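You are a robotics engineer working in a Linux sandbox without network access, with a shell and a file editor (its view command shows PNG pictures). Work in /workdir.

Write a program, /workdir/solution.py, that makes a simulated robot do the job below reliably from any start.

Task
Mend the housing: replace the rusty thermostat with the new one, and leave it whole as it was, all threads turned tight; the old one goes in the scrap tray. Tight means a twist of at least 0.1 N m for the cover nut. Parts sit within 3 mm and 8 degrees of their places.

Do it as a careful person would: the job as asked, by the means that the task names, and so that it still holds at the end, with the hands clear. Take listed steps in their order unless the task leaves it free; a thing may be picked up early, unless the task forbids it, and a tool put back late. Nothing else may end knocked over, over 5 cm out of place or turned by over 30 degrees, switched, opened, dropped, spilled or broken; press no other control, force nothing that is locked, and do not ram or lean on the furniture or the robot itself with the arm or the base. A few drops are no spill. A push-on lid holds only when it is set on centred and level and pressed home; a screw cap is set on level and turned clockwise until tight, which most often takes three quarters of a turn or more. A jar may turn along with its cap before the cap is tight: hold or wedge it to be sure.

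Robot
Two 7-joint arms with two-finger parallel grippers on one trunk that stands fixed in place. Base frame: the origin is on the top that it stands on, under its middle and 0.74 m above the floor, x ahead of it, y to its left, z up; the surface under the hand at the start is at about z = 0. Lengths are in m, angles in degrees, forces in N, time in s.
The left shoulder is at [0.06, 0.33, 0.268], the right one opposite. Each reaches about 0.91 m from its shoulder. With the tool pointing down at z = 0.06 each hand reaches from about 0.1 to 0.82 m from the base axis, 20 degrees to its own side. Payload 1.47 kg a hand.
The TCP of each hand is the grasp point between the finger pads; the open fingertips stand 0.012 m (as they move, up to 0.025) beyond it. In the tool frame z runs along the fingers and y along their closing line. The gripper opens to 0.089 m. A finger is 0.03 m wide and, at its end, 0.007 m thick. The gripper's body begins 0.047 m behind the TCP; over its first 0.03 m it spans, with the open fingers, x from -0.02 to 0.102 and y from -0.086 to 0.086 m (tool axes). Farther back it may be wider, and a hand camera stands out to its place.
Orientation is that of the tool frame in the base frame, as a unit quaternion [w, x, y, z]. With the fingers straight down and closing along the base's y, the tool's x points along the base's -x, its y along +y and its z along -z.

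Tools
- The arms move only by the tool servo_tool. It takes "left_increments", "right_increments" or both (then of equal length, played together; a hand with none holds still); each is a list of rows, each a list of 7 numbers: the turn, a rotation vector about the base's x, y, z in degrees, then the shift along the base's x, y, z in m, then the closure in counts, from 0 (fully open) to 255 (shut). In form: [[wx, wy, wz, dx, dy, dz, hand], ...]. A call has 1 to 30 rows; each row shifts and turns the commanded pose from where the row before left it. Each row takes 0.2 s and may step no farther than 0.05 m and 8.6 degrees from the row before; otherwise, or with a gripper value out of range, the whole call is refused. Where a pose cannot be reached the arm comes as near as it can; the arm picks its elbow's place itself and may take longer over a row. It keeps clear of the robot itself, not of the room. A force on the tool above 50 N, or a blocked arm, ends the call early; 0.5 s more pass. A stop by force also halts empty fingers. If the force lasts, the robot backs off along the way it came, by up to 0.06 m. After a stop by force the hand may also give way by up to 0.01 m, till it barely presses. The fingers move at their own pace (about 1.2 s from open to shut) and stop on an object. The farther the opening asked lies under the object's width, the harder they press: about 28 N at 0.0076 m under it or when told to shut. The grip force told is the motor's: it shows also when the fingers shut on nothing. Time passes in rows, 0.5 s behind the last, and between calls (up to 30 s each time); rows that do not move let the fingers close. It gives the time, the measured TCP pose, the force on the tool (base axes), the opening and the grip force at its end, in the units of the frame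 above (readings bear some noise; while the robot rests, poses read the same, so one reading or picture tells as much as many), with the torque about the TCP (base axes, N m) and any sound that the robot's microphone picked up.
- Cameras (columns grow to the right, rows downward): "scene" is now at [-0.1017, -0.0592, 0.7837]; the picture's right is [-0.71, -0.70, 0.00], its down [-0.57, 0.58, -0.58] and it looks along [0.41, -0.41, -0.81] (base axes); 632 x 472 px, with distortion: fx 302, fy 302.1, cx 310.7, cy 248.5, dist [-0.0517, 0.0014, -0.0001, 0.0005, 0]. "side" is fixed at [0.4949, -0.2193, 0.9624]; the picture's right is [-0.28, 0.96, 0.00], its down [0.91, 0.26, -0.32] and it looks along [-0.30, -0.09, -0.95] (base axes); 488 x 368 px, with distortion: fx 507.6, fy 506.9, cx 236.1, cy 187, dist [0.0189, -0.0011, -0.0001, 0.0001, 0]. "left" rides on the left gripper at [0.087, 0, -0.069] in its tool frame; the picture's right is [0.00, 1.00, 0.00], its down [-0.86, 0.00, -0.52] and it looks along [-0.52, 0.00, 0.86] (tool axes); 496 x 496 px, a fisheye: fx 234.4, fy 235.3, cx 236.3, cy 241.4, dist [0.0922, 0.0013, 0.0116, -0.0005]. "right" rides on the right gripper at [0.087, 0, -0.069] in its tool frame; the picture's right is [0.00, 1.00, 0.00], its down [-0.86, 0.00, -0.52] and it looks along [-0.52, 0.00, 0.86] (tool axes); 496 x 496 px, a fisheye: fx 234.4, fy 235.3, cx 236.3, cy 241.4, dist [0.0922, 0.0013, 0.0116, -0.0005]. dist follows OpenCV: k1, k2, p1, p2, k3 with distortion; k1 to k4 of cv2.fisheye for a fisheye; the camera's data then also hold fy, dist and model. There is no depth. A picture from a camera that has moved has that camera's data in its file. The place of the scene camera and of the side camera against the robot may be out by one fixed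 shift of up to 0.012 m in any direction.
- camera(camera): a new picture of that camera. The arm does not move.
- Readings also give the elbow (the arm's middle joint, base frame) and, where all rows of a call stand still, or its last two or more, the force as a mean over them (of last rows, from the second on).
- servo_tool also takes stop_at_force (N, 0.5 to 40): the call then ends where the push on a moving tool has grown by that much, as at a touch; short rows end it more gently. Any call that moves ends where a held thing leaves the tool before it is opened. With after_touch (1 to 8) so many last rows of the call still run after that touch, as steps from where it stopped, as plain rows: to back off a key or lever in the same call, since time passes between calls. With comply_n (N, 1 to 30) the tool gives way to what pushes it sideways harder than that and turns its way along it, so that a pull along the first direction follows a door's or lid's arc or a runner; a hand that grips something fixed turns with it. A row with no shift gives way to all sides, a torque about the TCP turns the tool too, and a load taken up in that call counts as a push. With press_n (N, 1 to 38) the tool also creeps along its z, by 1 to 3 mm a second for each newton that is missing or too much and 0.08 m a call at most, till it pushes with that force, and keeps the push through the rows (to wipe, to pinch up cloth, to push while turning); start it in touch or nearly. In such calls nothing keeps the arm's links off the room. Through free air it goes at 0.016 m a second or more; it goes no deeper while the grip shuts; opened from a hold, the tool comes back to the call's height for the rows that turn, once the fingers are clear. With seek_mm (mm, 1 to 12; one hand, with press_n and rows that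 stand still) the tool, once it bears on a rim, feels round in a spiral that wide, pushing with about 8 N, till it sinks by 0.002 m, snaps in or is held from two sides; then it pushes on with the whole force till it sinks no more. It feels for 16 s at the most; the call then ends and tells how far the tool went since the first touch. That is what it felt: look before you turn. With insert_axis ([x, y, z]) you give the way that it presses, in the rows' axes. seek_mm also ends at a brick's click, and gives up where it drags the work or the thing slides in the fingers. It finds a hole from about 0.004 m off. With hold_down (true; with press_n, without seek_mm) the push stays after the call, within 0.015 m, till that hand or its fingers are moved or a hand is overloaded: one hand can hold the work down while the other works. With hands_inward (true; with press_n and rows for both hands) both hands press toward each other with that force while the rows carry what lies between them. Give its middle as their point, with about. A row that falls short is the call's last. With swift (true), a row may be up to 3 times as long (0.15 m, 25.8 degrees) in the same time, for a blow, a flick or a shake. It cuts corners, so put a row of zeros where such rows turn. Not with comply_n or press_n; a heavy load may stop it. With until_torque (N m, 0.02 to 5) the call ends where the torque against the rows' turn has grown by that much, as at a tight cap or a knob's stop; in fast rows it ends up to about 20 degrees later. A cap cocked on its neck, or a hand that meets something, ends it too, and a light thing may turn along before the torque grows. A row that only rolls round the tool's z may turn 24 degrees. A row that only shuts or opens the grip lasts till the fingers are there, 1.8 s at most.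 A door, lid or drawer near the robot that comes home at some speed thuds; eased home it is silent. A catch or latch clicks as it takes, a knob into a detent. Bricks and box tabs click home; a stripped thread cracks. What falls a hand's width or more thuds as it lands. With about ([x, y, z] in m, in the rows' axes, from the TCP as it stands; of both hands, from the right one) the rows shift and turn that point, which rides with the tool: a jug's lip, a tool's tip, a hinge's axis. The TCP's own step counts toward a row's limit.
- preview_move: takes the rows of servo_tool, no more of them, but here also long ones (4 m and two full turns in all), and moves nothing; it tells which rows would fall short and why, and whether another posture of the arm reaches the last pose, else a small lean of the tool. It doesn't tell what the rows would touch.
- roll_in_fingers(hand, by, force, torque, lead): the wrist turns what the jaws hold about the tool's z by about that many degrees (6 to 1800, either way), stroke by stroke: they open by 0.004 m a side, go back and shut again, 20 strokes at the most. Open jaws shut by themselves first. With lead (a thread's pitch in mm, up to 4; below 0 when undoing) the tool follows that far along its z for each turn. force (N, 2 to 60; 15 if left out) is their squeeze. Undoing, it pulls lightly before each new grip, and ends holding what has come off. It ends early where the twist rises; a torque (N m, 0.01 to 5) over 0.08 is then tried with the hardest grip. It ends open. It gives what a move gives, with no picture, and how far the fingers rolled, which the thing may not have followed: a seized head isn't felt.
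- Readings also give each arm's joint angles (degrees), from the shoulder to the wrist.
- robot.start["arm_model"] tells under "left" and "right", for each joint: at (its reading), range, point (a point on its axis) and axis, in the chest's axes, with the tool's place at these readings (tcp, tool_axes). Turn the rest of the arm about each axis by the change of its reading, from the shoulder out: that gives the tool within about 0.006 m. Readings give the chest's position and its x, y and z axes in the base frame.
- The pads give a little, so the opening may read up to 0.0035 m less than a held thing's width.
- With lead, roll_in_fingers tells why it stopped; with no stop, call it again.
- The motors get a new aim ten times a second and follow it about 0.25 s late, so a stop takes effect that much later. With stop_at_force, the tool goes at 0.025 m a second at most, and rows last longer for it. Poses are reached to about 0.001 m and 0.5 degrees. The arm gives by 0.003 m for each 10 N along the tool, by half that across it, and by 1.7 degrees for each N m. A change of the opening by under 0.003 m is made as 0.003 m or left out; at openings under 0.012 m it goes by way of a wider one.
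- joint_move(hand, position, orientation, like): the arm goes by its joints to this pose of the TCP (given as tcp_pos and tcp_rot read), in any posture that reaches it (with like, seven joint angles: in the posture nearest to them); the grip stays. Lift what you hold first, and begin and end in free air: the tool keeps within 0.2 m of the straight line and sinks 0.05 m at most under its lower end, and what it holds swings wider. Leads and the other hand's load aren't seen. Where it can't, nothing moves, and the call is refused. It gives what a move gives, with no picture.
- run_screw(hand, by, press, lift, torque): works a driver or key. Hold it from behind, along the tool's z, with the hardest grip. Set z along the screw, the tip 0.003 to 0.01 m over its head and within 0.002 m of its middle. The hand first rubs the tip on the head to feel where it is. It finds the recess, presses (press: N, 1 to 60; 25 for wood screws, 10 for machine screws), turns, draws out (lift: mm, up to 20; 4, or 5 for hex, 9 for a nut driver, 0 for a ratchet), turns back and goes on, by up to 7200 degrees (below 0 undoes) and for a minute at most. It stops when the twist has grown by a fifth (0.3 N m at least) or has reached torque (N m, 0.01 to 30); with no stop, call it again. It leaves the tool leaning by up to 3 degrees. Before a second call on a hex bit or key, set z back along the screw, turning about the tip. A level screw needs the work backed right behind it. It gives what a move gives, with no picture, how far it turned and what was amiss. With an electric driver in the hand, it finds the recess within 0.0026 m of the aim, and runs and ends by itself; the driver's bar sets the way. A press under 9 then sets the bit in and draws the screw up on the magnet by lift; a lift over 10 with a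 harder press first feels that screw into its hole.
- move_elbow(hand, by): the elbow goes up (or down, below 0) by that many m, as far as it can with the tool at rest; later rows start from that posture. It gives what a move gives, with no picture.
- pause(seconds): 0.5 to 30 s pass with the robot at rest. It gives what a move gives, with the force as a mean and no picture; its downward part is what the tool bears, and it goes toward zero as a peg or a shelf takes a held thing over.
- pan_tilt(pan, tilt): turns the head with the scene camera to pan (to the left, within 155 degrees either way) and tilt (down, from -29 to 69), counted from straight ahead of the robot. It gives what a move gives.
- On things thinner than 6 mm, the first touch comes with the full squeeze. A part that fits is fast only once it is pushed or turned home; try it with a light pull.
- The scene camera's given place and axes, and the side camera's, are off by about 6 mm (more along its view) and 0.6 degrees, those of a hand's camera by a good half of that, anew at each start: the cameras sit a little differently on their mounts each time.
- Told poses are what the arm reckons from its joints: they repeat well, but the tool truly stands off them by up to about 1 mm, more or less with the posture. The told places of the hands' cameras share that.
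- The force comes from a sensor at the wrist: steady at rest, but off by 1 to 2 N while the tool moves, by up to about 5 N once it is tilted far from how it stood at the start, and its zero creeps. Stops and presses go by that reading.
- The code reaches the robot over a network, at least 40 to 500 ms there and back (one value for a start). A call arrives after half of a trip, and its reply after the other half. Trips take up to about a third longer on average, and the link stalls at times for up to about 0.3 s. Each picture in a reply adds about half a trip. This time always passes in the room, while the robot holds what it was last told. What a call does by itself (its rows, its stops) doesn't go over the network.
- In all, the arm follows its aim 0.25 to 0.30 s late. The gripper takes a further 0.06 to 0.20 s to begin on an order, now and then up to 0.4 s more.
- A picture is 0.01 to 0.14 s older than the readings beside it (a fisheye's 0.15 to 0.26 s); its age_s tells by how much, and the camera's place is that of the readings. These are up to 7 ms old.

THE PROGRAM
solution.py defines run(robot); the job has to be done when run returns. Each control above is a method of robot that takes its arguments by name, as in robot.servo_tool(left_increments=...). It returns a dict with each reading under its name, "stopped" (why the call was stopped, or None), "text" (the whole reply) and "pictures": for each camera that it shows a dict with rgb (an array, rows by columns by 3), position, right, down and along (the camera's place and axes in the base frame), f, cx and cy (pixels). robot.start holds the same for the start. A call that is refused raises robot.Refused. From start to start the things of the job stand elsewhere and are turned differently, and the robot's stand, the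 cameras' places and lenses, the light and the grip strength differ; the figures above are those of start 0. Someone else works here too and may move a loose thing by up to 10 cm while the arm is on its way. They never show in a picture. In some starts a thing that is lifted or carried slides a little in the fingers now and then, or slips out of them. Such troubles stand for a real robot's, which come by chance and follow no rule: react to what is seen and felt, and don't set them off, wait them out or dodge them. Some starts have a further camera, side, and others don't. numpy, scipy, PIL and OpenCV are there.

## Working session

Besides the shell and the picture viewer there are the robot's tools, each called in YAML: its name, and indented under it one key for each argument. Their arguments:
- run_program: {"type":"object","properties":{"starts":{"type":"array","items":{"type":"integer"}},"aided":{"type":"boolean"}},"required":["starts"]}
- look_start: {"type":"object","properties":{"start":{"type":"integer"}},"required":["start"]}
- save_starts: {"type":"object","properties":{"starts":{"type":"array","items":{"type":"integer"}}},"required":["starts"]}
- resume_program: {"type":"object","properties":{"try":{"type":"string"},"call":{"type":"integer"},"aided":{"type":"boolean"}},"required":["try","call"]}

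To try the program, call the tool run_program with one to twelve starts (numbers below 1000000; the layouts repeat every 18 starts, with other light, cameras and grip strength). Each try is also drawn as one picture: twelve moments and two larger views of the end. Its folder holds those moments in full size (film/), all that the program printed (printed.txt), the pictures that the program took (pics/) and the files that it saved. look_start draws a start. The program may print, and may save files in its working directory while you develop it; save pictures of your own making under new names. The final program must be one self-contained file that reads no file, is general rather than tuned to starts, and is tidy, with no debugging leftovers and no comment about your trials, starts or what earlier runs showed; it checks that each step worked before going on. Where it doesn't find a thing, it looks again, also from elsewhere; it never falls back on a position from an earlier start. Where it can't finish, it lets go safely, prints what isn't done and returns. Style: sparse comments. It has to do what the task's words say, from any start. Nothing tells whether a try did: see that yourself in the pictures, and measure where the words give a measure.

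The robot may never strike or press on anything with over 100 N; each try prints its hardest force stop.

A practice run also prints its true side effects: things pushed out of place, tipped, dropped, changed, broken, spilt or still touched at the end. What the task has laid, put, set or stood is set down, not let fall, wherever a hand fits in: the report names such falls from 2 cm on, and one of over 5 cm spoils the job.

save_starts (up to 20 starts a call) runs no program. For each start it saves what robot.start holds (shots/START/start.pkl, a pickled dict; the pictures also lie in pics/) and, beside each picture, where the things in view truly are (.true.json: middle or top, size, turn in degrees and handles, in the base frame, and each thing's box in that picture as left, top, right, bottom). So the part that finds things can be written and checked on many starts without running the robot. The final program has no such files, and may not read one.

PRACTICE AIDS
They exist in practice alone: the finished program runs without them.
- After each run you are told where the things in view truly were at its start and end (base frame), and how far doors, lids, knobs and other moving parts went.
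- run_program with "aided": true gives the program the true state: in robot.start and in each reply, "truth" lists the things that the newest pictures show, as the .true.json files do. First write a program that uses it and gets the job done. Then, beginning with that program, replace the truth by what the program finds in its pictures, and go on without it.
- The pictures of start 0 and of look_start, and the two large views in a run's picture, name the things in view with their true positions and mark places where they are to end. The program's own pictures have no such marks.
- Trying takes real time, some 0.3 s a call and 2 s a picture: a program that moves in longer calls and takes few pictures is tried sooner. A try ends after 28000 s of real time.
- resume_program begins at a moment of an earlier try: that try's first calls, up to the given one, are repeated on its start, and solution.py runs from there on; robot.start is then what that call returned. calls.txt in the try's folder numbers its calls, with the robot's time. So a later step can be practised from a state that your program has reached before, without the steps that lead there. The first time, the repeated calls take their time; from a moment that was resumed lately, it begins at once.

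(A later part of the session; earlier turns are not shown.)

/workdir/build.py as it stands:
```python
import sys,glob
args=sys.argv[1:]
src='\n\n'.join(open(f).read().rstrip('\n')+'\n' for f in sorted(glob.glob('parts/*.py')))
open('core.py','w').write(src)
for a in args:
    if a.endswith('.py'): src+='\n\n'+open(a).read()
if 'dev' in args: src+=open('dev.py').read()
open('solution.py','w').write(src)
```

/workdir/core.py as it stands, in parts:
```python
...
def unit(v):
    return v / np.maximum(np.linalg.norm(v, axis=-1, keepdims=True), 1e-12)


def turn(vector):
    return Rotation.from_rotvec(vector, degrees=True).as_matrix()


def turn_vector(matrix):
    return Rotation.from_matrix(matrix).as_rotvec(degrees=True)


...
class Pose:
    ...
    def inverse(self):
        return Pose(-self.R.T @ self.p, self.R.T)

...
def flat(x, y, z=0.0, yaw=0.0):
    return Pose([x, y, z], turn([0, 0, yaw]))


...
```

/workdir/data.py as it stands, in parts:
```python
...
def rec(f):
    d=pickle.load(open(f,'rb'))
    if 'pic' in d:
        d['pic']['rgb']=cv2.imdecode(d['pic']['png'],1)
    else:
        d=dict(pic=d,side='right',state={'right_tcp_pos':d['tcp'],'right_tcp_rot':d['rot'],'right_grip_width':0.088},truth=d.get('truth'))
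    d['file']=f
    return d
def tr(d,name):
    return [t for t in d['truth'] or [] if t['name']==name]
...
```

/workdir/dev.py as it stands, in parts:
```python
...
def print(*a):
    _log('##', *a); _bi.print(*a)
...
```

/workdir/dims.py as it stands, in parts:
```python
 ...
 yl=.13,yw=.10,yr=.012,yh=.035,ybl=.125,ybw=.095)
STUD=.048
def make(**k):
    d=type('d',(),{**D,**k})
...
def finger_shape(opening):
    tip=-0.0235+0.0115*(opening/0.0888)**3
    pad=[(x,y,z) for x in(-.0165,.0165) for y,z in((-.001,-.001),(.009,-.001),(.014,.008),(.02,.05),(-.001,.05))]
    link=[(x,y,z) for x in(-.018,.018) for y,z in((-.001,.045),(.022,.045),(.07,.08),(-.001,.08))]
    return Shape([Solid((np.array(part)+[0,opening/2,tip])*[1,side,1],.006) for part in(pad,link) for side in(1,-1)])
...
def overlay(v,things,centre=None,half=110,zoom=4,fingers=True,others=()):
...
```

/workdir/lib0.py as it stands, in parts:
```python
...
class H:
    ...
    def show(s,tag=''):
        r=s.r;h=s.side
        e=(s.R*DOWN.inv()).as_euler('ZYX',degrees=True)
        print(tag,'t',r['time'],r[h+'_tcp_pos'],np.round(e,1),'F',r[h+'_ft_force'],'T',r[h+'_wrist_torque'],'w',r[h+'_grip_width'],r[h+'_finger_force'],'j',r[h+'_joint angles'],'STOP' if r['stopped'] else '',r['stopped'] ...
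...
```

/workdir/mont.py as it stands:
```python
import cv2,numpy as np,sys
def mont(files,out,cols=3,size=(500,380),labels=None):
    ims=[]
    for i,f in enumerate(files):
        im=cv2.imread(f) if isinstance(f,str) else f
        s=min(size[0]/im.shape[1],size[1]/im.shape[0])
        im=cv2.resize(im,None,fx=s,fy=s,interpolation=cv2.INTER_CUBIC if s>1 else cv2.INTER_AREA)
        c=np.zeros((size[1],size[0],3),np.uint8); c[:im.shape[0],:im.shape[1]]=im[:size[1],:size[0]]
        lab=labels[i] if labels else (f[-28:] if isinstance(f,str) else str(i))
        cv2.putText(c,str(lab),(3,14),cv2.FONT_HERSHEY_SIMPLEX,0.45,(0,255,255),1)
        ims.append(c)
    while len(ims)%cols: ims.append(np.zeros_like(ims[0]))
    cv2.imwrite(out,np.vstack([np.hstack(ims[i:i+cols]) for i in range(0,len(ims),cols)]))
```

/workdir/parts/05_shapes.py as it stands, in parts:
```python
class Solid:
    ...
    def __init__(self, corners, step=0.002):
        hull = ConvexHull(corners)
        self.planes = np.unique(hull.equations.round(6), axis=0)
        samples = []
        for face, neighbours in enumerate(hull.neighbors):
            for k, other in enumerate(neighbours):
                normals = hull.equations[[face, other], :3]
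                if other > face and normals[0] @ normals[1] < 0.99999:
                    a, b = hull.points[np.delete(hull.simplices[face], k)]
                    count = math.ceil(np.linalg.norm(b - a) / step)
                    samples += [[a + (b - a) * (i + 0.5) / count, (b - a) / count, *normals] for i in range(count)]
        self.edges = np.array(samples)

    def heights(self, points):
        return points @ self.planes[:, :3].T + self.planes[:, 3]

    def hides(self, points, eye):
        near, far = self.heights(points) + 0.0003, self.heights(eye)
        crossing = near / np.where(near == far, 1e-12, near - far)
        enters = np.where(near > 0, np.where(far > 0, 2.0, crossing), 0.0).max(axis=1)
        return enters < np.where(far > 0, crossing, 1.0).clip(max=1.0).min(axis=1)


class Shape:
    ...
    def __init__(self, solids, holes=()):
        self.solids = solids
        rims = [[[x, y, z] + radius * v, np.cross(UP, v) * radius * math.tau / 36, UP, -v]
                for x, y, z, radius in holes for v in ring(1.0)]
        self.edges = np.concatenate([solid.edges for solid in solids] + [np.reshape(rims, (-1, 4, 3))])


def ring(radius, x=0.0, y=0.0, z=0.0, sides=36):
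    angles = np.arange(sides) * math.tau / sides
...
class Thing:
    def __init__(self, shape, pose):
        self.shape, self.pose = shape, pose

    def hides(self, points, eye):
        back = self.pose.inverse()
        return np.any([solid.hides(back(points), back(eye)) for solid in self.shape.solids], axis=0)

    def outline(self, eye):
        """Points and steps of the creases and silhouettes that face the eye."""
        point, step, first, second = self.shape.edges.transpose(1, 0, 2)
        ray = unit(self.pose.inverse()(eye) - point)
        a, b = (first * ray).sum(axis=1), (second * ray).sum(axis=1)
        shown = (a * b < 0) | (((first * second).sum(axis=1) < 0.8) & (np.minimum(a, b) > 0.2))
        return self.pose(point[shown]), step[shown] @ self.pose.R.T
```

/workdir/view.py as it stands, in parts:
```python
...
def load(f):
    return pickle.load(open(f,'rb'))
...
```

View /workdir/tmp/m.png

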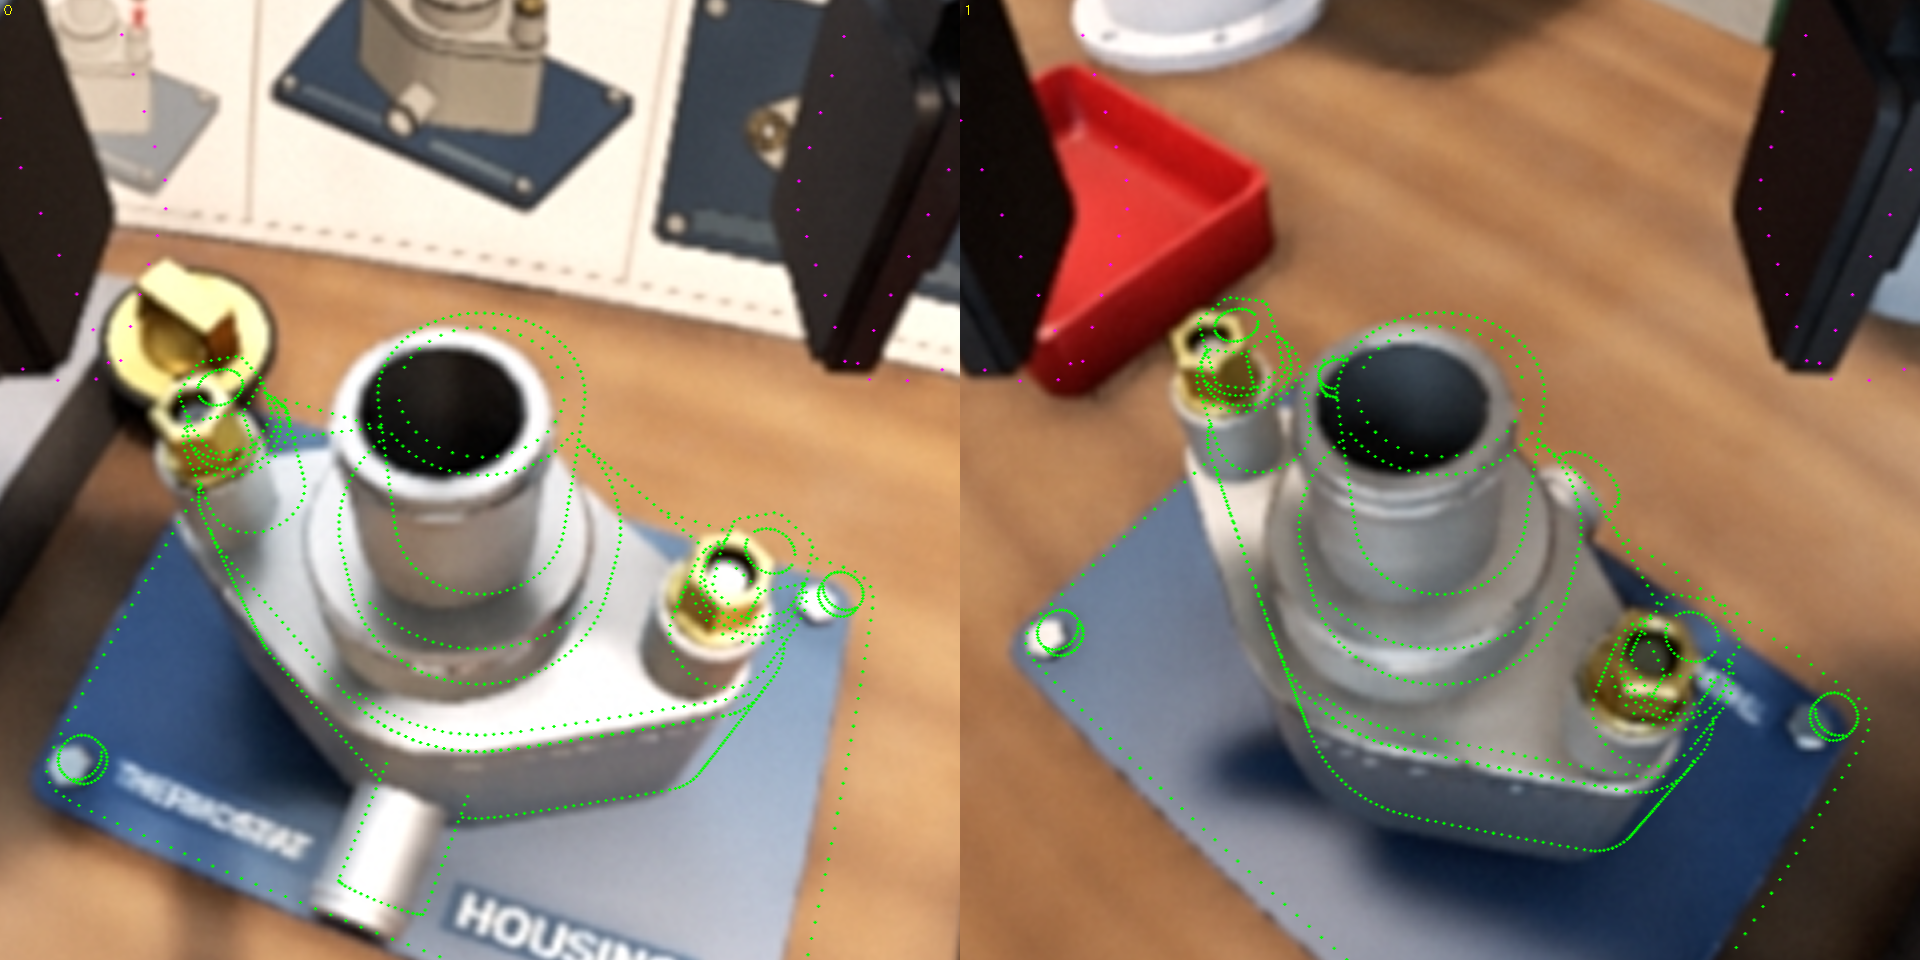

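```bash
cd /workdir && cat > parts/10_view.py <<'EOF'
def sample(image, pixels, method=cv2.INTER_CUBIC):
    if not np.size(pixels):
        return np.zeros(pixels.shape[:-1] + image.shape[2:])
    grid = pixels.astype(np.float32).reshape(len(pixels), -1, 2)
    return cv2.remap(image, grid, None, method).reshape(pixels.shape[:-1] + image.shape[2:])


def distinctness(slope):
    return slope ** 2 / (slope ** 2 + 0.06 ** 2)


class View:
    """One picture of a hand's fisheye camera."""

    def __init__(self, picture, hand, opening, mount):
        self.picture, self.hand = picture, hand
        self.fingers = Thing(finger_shape(round(opening, 3)), hand)
        axes = np.column_stack([picture["right"], picture["down"], picture["along"]])
        self.told = Pose(picture["position"], Rotation.from_matrix(axes).as_matrix())
        self.pose = self.told @ mount
        self.rgb = cv2.GaussianBlur(np.asarray(picture["rgb"], np.float32), (0, 0), 0.6)
        brightness = cv2.GaussianBlur(self.rgb.mean(axis=2), (0, 0), 5)[..., None] + 40
        self.slopes = [cv2.Scharr(self.rgb, -1, *order) / 32 / brightness for order in ((1, 0), (0, 1))]

    def project(self, points, pose=None):
        pose = pose or self.pose
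        local = (points - pose.p) @ pose.R
        radius = np.maximum(np.hypot(local[..., 0], local[..., 1]), 1e-9)
        angle = np.arctan2(radius, local[..., 2])
        k, square = self.picture["dist"], angle * angle
        scale = angle * (1 + square * (k[0] + square * (k[1] + square * (k[2] + square * k[3])))) / radius
        return (local[..., :2] * scale[..., None] * [self.picture["f"], self.picture["fy"]]
                + [self.picture["cx"], self.picture["cy"]])

    def covers(self, points):
        """Inside the lens's circle and not behind the gripper's body."""
        ray = unit(points - self.pose.p)
        in_hand = ray @ self.hand.R
        return (ray @ self.pose.R[:, 2] > 0.62) & (in_hand[..., 0] < -1.8 * in_hand[..., 2])

    def sees(self, points, things):
        seen = self.covers(points)
        for thing in [self.fingers, *things]:
            seen[seen] = ~thing.hides(points[seen], self.pose.p)
        return seen

    def trace(self, things, scene):
        """The things' visible edges: points, their pixels, normals and lengths in the picture."""
        points, steps = map(np.concatenate, zip(*(thing.outline(self.pose.p) for thing in things)))
        seen = self.sees(points, [*things, *scene])
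        points, steps = points[seen], steps[seen]
        pixels = self.project(points)
        along = self.project(points + steps / 2) - self.project(points - steps / 2)
        return points, pixels, unit(along[:, ::-1] * [1, -1]), np.linalg.norm(along, axis=1)

    def snap(self, pixels, normals, reach):
        """How far along each normal the picture shows a matching edge, and how well it matches."""
        steps = np.arange(-2.5 * reach - 0.5, 2.5 * reach + 0.6, 0.5)
        line = pixels[:, None] + steps[:, None] * normals[:, None]
        dx, dy = (sample(slope, line) for slope in self.slopes)
        nx, ny = normals.T[..., None, None]
        across, along = np.linalg.norm([dx * nx + dy * ny, dx * ny - dy * nx], axis=3)
        a, b, c = across[:, :-2], across[:, 1:-1], across[:, 2:]
        peak = (b > a) & (b >= c) & (b > 1.7 * along[:, 1:-1])
        offsets = steps[1:-1] + 0.25 * peak * (c - a) / np.maximum(2 * b - a - c, 1e-9)
        matches = peak * distinctness(b) * np.exp(-0.5 * (offsets / reach) ** 2)
        best = np.arange(len(pixels)), matches.argmax(axis=1)
        return offsets[best], matches[best]
EOF
cat > parts/20_fit.py <<'EOF'
def nudge(vector):
    return Pose(vector[:3], turn(vector[3:]))


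def fit(things, views, scene, play, camera_play=(0,) * 6, axes=None, reaches=(3, 2, 2, 1.4, 1, 1, 0.7, 0.7)):
    """Move the things as one, and the camera on its mount, till their edges lie on the pictures'.

    play is how far each of x, y, z and the three turns may be expected to be off.
    """
    play = np.array([*play, *camera_play], float)
    ways = np.diag(play)[play > 0]
    gone = np.zeros(len(ways))
    for reach in reaches:
        pivot = Pose(things[0].centre, axes)
        stiffness, pull = np.eye(len(ways)), -gone
        trials = [(pivot @ nudge(way[:6]) @ pivot.inverse(), nudge(way[6:])) for way in 0.01 * ways]
        for view in views:
            points, pixels, normals, lengths = view.trace(things, scene)
            offsets, matches = view.snap(pixels, normals, reach)
            shifts = [view.project(motion(points), view.pose @ mount) - pixels for motion, mount in trials]
            rates = (shifts * normals).sum(axis=2) / 0.01
            weighted = rates * matches * lengths / (4 * reach ** 2)
            stiffness, pull = stiffness + weighted @ rates.T, pull + weighted @ offsets
        step = np.linalg.solve(stiffness, pull)
        gone = gone + step
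        for thing in things:
            thing.pose = pivot @ nudge((step @ ways)[:6]) @ pivot.inverse() @ thing.pose
        for view in views:
            view.pose = view.pose @ nudge((step @ ways)[6:])
    return likeness(things, views, scene)


def likeness(things, views, scene, reach=1.0):
    """The share of the things' edges that the pictures show."""
    found, total = 0.0, 10.0
    for view in views:
        _, pixels, normals, lengths = view.trace(things, scene)
        found, total = found + view.snap(pixels, normals, reach)[1] @ lengths, total + lengths.sum()
    return found / total
EOF
python3 - <<'EOF'
import re
p='/workdir/parts/05_shapes.py'
s=open(p).read()
s=s.replace("""np.reshape(rims, (-1, 4, 3))])
""","""np.reshape(rims, (-1, 4, 3))])
        self.points = self.edges[:, 0]
        self.centre = (self.points.min(axis=0) + self.points.max(axis=0)) / 2
""")
s=s.replace("""        self.shape, self.pose = shape, pose
""","""        self.shape, self.pose = shape, pose

    @property
    def centre(self):
        return self.pose(self.shape.centre)
""")
s=s.replace("""        back = self.pose.inverse()
        return np.any([solid.hides(back(points), back(eye)) for solid in self.shape.solids], axis=0)
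""","""        points, eye = map(self.pose.inverse(), (points, eye))
        return np.any([solid.hides(points, eye) for solid in self.shape.solids], axis=0)
""")
s=s.replace("""        self.edges = np.array(samples)
""","""        self.edges = np.array(samples)
        self.centre = (hull.min_bound + hull.max_bound) / 2
        self.radius = np.linalg.norm(hull.points - self.centre, axis=1).max()
""")
s=s.replace("""        near, far = self.heights(points) + 0.0003, self.heights(eye)
""","""        hidden = (np.sum((self.centre - eye) ** 2) - (unit(points - eye) @ (self.centre - eye)) ** 2
                  < self.radius ** 2)
        near, far = self.heights(points[hidden]) + 0.0003, self.heights(eye)
""")
s=s.replace("""        return enters < np.where(far > 0, crossing, 1.0).clip(max=1.0).min(axis=1)
""","""        hidden[hidden] = enters < np.where(far > 0, crossing, 1.0).clip(max=1.0).min(axis=1)
        return hidden
""")
open(p,'w').write(s)
EOF
python3 build.py && cat > calib.py <<'EOF'
import os; os.environ['OMP_NUM_THREADS']='1'; os.environ['OPENBLAS_NUM_THREADS']='1'
from data import *
from dims import *
from mont import mont
import time
np.set_printoptions(precision=2,suppress=True,linewidth=200)
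RUNS=sorted(glob.glob('runs/01[34]_start*'),key=lambda r:int(r.split('start')[1]))
def assembly(S,H,d=D):
    return [Thing(S['housing'],H),Thing(S['cover'],H@flat(0,0,.062))]+[Thing(S['nut'],H@flat(x,0,.092,30)) for x in(.048,-.048)]
def calviews(r):
    return [view(f) for f in sorted(glob.glob(r+'/p*.pkl'))[4:7]]
if __name__=='__main__':
  S={k:f() for k,f in make().items()}
  out={};ims=[]
  for r in RUNS:
    vs=calviews(r); c=tr(vs[0].rec,'outlet cover')[0]['centre']
    th=assembly(S,flat(c[0],c[1],0,-90)); t=time.time()
    s=fit(th,vs,[],(.01,.01,0,0,0,2),(.005,)*3+(.5,)*3,reaches=(10,10,8,6,5,4,3,3,2,2,1.4,1.4,1,1,1,.7,.7,.7))
    m=vs[0].told.inverse()@vs[0].pose
    print(r,vs[0].rec['side'][0],'%.2f'%s,(th[0].pose.p-c)[:2]*1e3,'%.2f'%th[0].pose.yaw,m.p*1e3,turn_vector(m.R),'%.1fs'%(time.time()-t))
    out[r]=(vs[0].rec['side'],m.p,m.R,th[0].pose.p,th[0].pose.R)
    if r.endswith('start1'): ims+=[overlay(v,th,[c[0],c[1],.08],half=120) for v in vs[::2]]
  pickle.dump(out,open('tmp/cal.pkl','wb'))
  mont(ims,'tmp/m.png',2,(960,960))
EOF
time python3 calib.py
```

```text
runs/013_start0 r 0.59 [-0.18  0.12] -90.15 [-2.92  1.18 -3.24] [0.21 0.16 0.19] 1.1s
runs/014_start1 l 0.55 [0.02 0.28] -90.12 [-5.37  2.89 -2.13] [0.05 0.01 0.13] 1.0s
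runs/014_start2 l 0.59 [0.18 0.46] -90.18 [-3.4   2.83  0.03] [0.3  0.1  0.15] 1.0s
runs/014_start3 l 0.58 [-0.19  0.78] -90.16 [-0.19  3.3  -0.  ] [-0.1   0.1   0.09] 1.0s
runs/014_start4 l 0.58 [-0.4   0.23] -90.42 [-0.38  1.36  0.53] [-0.03  0.02  0.01] 0.9s
runs/014_start5 l 0.60 [ 0.49 -0.32] -90.33 [-1.5  -2.17 -5.83] [0.37 0.34 0.17] 1.1s
runs/014_start6 l 0.59 [0.15 0.44] -90.18 [-1.06 -1.23  0.05] [ 0.14 -0.03 -0.07] 1.0s
runs/014_start7 l 0.60 [ 0.3  -0.11] -89.51 [-1.43  1.36  4.35] [-0.24  0.2   0.19] 1.0s
runs/014_start8 l 0.57 [0.24 0.74] -89.86 [-3.56  0.38  2.03] [-0.09 -0.09  0.01] 1.0s
runs/013_start9 l 0.57 [-0.03 -0.31] -90.30 [ 0.47  1.7  -4.43] [-0.06 -0.13 -0.17] 1.0s
runs/014_start10 l 0.62 [-0.01  0.24] -90.07 [-0.85  1.11 -6.73] [ 0.34 -0.06  0.04] 1.0s
runs/014_start11 l 0.59 [0.18 0.7 ] -90.11 [-2.67 -1.68 -3.8 ] [0.6  0.25 0.1 ] 1.0s
runs/014_start12 l 0.56 [-0.68  0.01] -90.23 [-4.03  1.03  2.87] [-0.19  0.2   0.12] 1.0s
runs/014_start13 l 0.60 [-0.54  0.2 ] -90.51 [1.45 2.32 0.12] [-0.25  0.15  0.06] 1.0s
runs/013_start14 l 0.57 [ 0.03 -0.12] -90.14 [-1.97  2.09 -4.49] [-0.09  0.31  0.22] 1.0s
real	0m16.976s
user	0m15.773s
sys	0m0.527s
```

View /workdir/tmp/m.png

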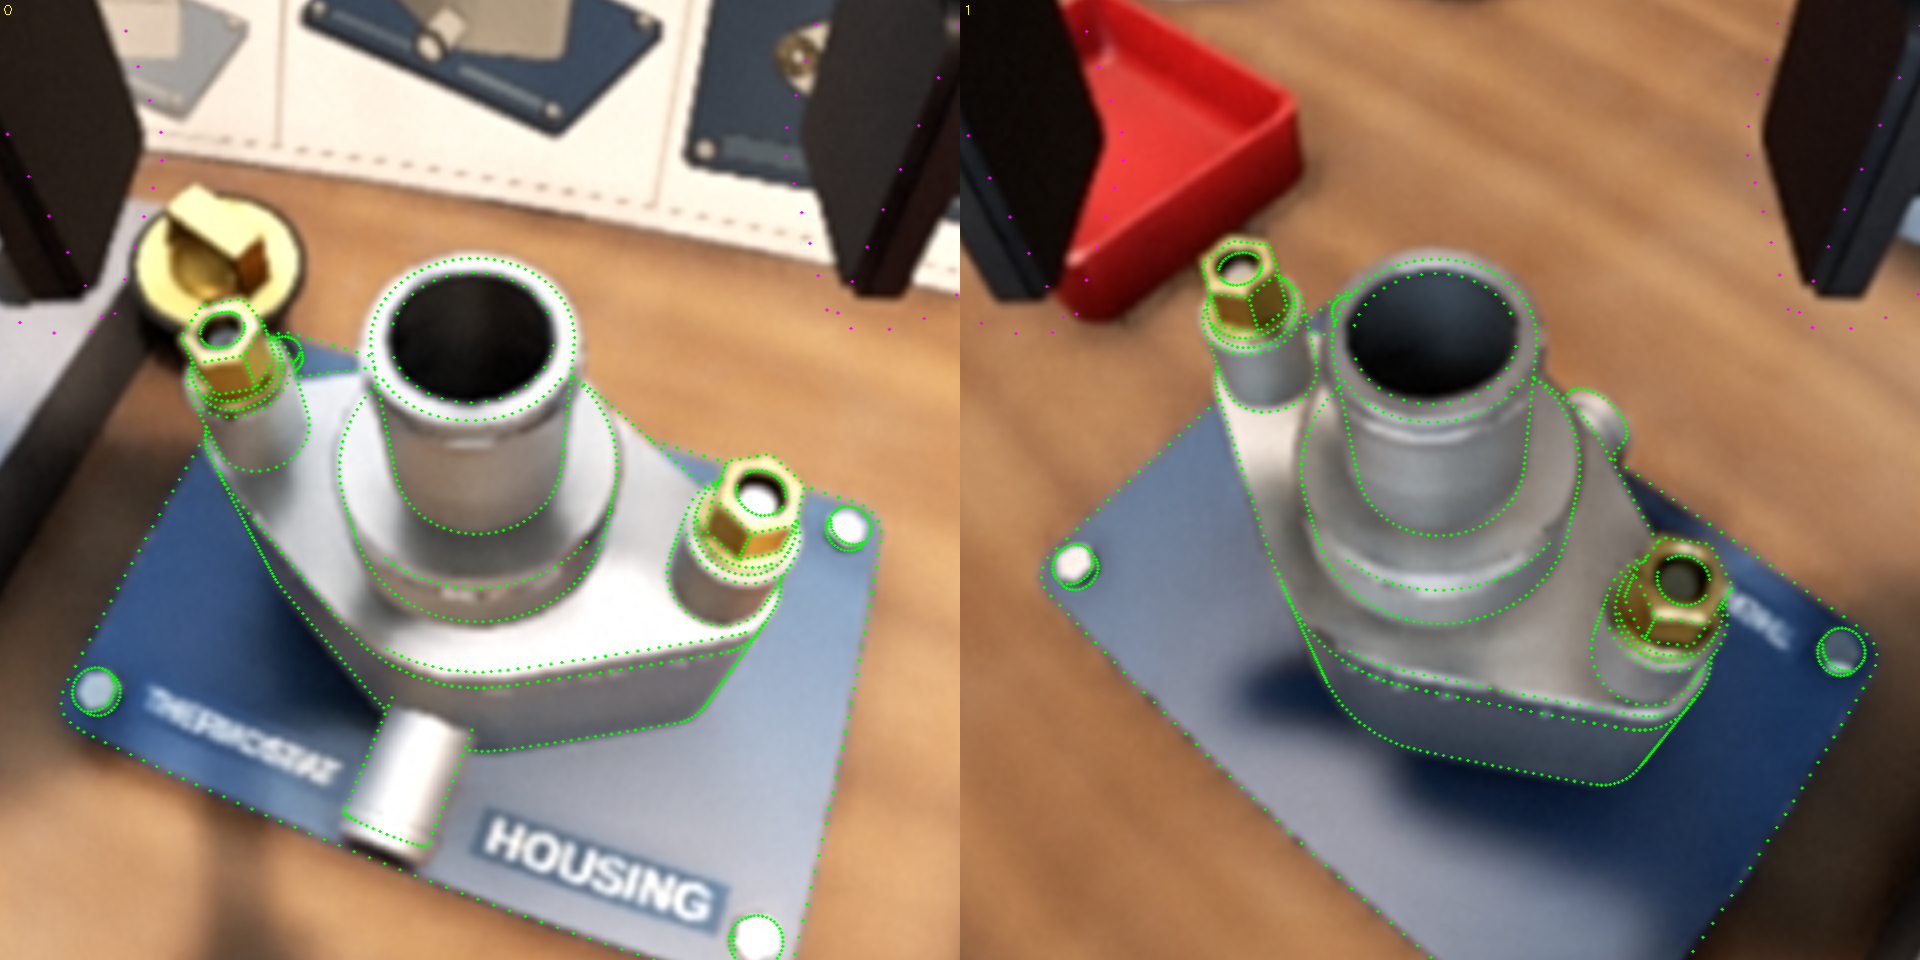

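```bash
cd /workdir && cat > dimfit.py <<'EOF'
from calib import *
import sys
CAL=pickle.load(open('tmp/cal.pkl','rb'))
def mountof(r): return Pose(*CAL[r][1:3])
def found(things,views,scene,reach=.7):
    f=0;n=0
    for v in views:
        _,px,nm,L=v.trace(things,scene); f+=v.snap(px,nm,reach)[1]@L; n+=L.sum()
    return np.array([f,n])
def scan(kind,dims,cases,step=.0005,span=3):
    # cases: (things to change, views, scene)
    for k in dims:
        vals=D[k]+step*np.arange(-span,span+1); sc=[]
        for x in vals:
            s=make(**{k:x})[kind](); tot=0
            for ths,vs,scene in cases:
                for t in ths: t.shape=s
                tot=tot+found(ths,vs,scene)
            sc.append(tot[0]/tot[1])
        sc=np.array(sc); D[k]=round(float(vals[sc.argmax()]),5)
        print(k,D[k],(sc-sc.max())*100,'%.3f'%sc.max(),flush=True)
    s=make()[kind]()
    for ths,vs,scene in cases:
        for t in ths: t.shape=s
if __name__=='__main__':
    S={k:f() for k,f in make().items()}
    C=[]
    for r in RUNS:
        vs=calviews(r)
        for v in vs: v.pose=v.told@mountof(r)
        C.append((assembly(S,Pose(*CAL[r][3:])),vs))
    for y in (0,15,30,45):
        print(y,np.mean([likeness([Thing(t.shape,t.pose@flat(0,0,0,y))for t in th[2:]],vs,th[:2]) for th,vs in C]))
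    for it in range(2):
        scan('housing','pl pw pr ph bx by br bh R r spr spl spz'.split(),[(th[:1],vs,th[1:]) for th,vs in C],step=.001 if it==0 else .0005,span=2)
        scan('cover','cf cb cbh cd cdh cp ct cbore'.split(),[(th[1:2],vs,th[:1]+th[2:]) for th,vs in C],step=.0005 if it==0 else .00025,span=2)
        scan('nut','nf nfh nr nh nhole'.split(),[(th[2:],vs,th[:2]) for th,vs in C],step=.0005 if it==0 else .00025,span=2)
        for th,vs in C: fit(th,vs,[],(.01,.01,0,0,0,2),(.005,)*3+(.5,)*3,reaches=(1,1,.7,.7,.7))
    print(D)
EOF
time python3 dimfit.py
```

```text
0 0.6271214615339894
15 0.5449169023582925
30 0.5041178985048996
45 0.5524917249682317
pl 0.19 [ -5.75  -0.42   0.    -4.89 -10.86] 0.549
pw 0.129 [ -4.29   0.    -1.72  -7.5  -13.47] 0.566
pr 0.007 [-0.36  0.   -0.12 -0.63 -1.24] 0.568
ph 0.008 [-4.61 -0.57  0.   -3.78 -9.65] 0.568
bx 0.084 [-0.81  0.   -0.56 -1.22 -2.54] 0.573
by 0.054 [-0.56  0.   -0.68 -2.17 -3.9 ] 0.580
br 0.0048 [-2.51  0.   -1.83 -6.16 -8.44] 0.598
bh 0.013 [-2.26 -0.98 -0.05  0.   -0.82] 0.599
R 0.0355 [-1.94 -1.65 -1.89  0.   -2.78] 0.618
r 0.012 [-3.24 -1.99  0.   -2.66 -6.39] 0.618
spr 0.0095 [-0.23 -0.21  0.   -0.6  -0.82] 0.618
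spl 0.06 [-0.35 -0.27  0.   -0.11 -0.17] 0.618
spz 0.03 [-0.17 -0.03  0.   -0.16 -0.45] 0.618
cf 0.009 [ 0.   -0.61 -1.54 -2.81 -4.18] 0.435
cb 0.01 [-3.8  -1.37  0.   -2.92 -6.71] 0.435
cbh 0.0305 [-0.7  -0.25 -0.01  0.   -0.28] 0.435
cd 0.026 [-6.27 -5.98 -4.05 -1.34  0.  ] 0.476
cdh 0.027 [-1.33 -1.16 -0.86 -0.45  0.  ] 0.484
cp 0.016 [-7.77 -6.24 -3.89 -1.1   0.  ] 0.523
ct 0.0625 [-7.39 -4.25 -1.    0.   -2.12] 0.533
cbore 0.0125 [-5.81 -3.83 -0.34  0.   -3.81] 0.536
nf 0.0085 [-1.14 -0.28  0.   -1.03 -0.81] 0.550
nfh 0.003 [-1.56 -0.81  0.   -0.34 -1.75] 0.550
nr 0.0075 [-13.73  -3.8    0.    -8.43 -17.81] 0.550
nh 0.013 [-8.12 -2.92  0.   -0.82 -4.87] 0.550
nhole 0.004 [-6.33 -3.72  0.   -0.08 -5.11] 0.550
pl 0.1895 [-1.5   0.   -0.04 -1.55 -4.21] 0.630
pw 0.129 [-4.55 -1.5   0.   -0.49 -2.41] 0.630
pr 0.007 [-0.07 -0.02  0.   -0.13 -0.43] 0.630
ph 0.0085 [-4.34 -1.84 -0.28  0.   -0.94] 0.633
bx 0.0845 [-2.7  -1.48 -0.38  0.   -0.71] 0.636
by 0.054 [-2.52 -1.07  0.   -0.01 -1.14] 0.636
br 0.0048 [-2.45 -0.75  0.   -1.1  -3.44] 0.636
bh 0.012 [ 0.   -0.11 -0.4  -0.85 -1.42] 0.640
R 0.035 [-0.54  0.   -1.33 -2.12 -3.91] 0.654
r 0.0115 [-2.09  0.   -0.81 -0.93 -2.71] 0.662
spr 0.009 [-0.28  0.   -0.07 -0.45 -0.79] 0.662
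spl 0.06 [-0.35 -0.15  0.   -0.01 -0.04] 0.662
spz 0.0305 [-0.38 -0.18 -0.06  0.   -0.01] 0.663
cf 0.00925 [-0.72 -0.36 -0.09  0.   -0.09] 0.537
cb 0.01 [-1.73 -0.51  0.   -0.63 -2.26] 0.537
cbh 0.03025 [-0.01  0.   -0.06 -0.19 -0.35] 0.538
cd 0.026 [-2.34 -0.8   0.   -0.33 -1.59] 0.538
cdh 0.0275 [-0.68 -0.54 -0.37 -0.2   0.  ] 0.542
cp 0.016 [-1.25 -0.03  0.   -1.4  -3.72] 0.542
ct 0.0625 [-1.32 -0.17  0.   -0.78 -2.3 ] 0.542
cbore 0.01225 [-1.12  0.   -0.39 -2.14 -4.34] 0.546
nf 0.008 [ 0.   -0.05 -0.83 -1.68 -2.57] 0.544
nfh 0.003 [-0.28 -0.14  0.   -0.12 -0.54] 0.544
nr 0.0075 [-3.74 -0.57  0.   -2.31 -6.86] 0.544
nh 0.01325 [-2.88 -1.17 -0.33  0.   -0.98] 0.547
nhole 0.00425 [-3.67 -1.77 -0.31  0.   -0.99] 0.550
{'pl': 0.1895, 'pw': 0.129, 'pr': 0.007, 'ph': 0.0085, 'bx': 0.0845, 'by': 0.054, 'br': 0.0048, 'bh': 0.012, 'R': 0.035, 'r': 0.0115, 'H': 0.062, 'rec': 0.0275, 'bore': 0.0225, 'seat': 0.059, 'st': 0.101, 'sr': 0.004, 'spr': 0.009, 'spl': 0.06, 'spz': 0.0305, 'cf': 0.00925, 'cb': 0.01, 'cbh': 0.03025, 'cd': 0.026, 'cdh': 0.0275, 'cp': 0.016, 'cbead': 0.016, 'cbz': 0.056, 'ct': 0.0625, 'cbore': 0.01225, 'chole': 0.005, 'tb': 0.0155, 'tf0': 0.026, 'tf1': 0.029, 'tr': 0.0265, 'tri': 0.0235, 'td': 0.014, 'tdh': 0.034, 'tbl': 0.028, 'tbw': 0.012, 'tt': 0.048, 'tb0': 0.029, 'nf': 0.008, 'nfh': 0.003, 'nr': 0.0075, 'nh': 0.01325, 'nhole': 0.00425, 'rl': 0.12, 'rw': 0.06, 'rh': 0.03, 'rx': 0.03, 'rr': 0.0165, 'yl': 0.13, 'yw': 0.1, 'yr': 0.012, 'yh': 0.035, 'ybl': 0.125, 'ybw': 0.095}
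real	1m9.874s
user	1m7.940s
sys	0m0.419s
```

```bash
cd /workdir && python3 - <<'EOF'
p='dims.py'; s=open(p).read()
s=s.replace("STUD=.048\n","D.update(pl=.19,pw=.1295,pr=.007,bx=.0845,by=.0543,br=.005,R=.035,r=.0118,cf=.0095,cd=.026,cdh=.028,cp=.016,cbore=.0123,nf=.0083,nhole=.0042,spr=.009)\nSTUD=.048\n",1)
open(p,'w').write(s)
EOF
python3 calib.py && cat > t2.py <<'EOF'
from dimfit import *
S={k:f() for k,f in make().items()}
ims=[]
for r in RUNS[2:6]:
    fs=sorted(glob.glob(r+'/p*.pkl')); vs=[view(f,mountof(r)) for f in fs[7:11]]
    t=tr(vs[0].rec,'new thermostat')[0]; c=t['centre']
    th=Thing(S['stat'],flat(c[0],c[1],c[2]-.024,t['yaw']+90))
    s=fit([th],vs,[],(.002,.002,0,0,0,2))
    print(s,(th.centre-c)*1e3)
    ims+=[overlay(v,[th],half=h,zoom=240/h) for v,h in zip(vs[1:],(32,32,50))]
mont(ims,'tmp/m.png',4,(480,480))
EOF
python3 t2.py
```

```text
runs/013_start0 r 0.66 [-0.23  0.13] -90.20 [-2.69  1.08 -3.27] [0.17 0.1  0.23] 1.0s
runs/014_start1 l 0.61 [-0.02  0.31] -90.13 [-5.53  2.53 -2.08] [-0.04  0.03  0.19] 0.9s
runs/014_start2 l 0.67 [0.22 0.48] -90.22 [-3.48  2.35  0.09] [0.17 0.12 0.18] 0.9s
runs/014_start3 l 0.66 [-0.18  0.72] -90.14 [-0.17  2.73  0.02] [-0.23  0.08  0.11] 0.9s
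runs/014_start4 l 0.66 [-0.36  0.26] -90.49 [-0.37  0.99  0.55] [-0.12 -0.01  0.09] 0.9s
runs/014_start5 l 0.67 [ 0.61 -0.26] -90.28 [-1.45 -2.6  -5.89] [0.27 0.34 0.06] 0.9s
runs/014_start6 l 0.67 [0.27 0.45] -90.26 [-0.99 -1.48 -0.07] [ 0.09 -0.07 -0.02] 0.9s
runs/014_start7 l 0.68 [ 0.35 -0.  ] -89.58 [-1.48  1.2   4.59] [-0.27  0.18  0.27] 0.9s
runs/014_start8 l 0.64 [0.26 0.79] -89.79 [-3.57  0.12  2.11] [-0.16 -0.08 -0.05] 0.9s
runs/013_start9 l 0.64 [-0.05 -0.3 ] -90.26 [ 0.36  1.52 -4.62] [-0.06 -0.08 -0.17] 0.9s
runs/014_start10 l 0.69 [0.08 0.34] -90.16 [-0.88  0.99 -6.62] [ 0.33 -0.06  0.11] 0.9s
runs/014_start11 l 0.65 [0.13 0.74] -90.21 [-2.83 -2.42 -4.21] [0.43 0.33 0.06] 0.8s
runs/014_start12 l 0.63 [-0.63  0.1 ] -90.30 [-4.05  0.88  3.01] [-0.23  0.18  0.16] 0.9s
runs/014_start13 l 0.67 [-0.34  0.19] -90.57 [1.67 2.1  0.05] [-0.27  0.08  0.08] 0.9s
runs/013_start14 l 0.64 [ 0.15 -0.09] -90.21 [-1.88  1.86 -4.42] [-0.16  0.27  0.24] 0.9s
0.47468711637353594 [3.1  0.77 0.  ]
0.6549788642246475 [ 0.49  0.25 -0.  ]
0.3121095276370209 [ 1.77  0.81 -0.  ]
0.6672578053148369 [ 0.4  0.1 -0. ]
```

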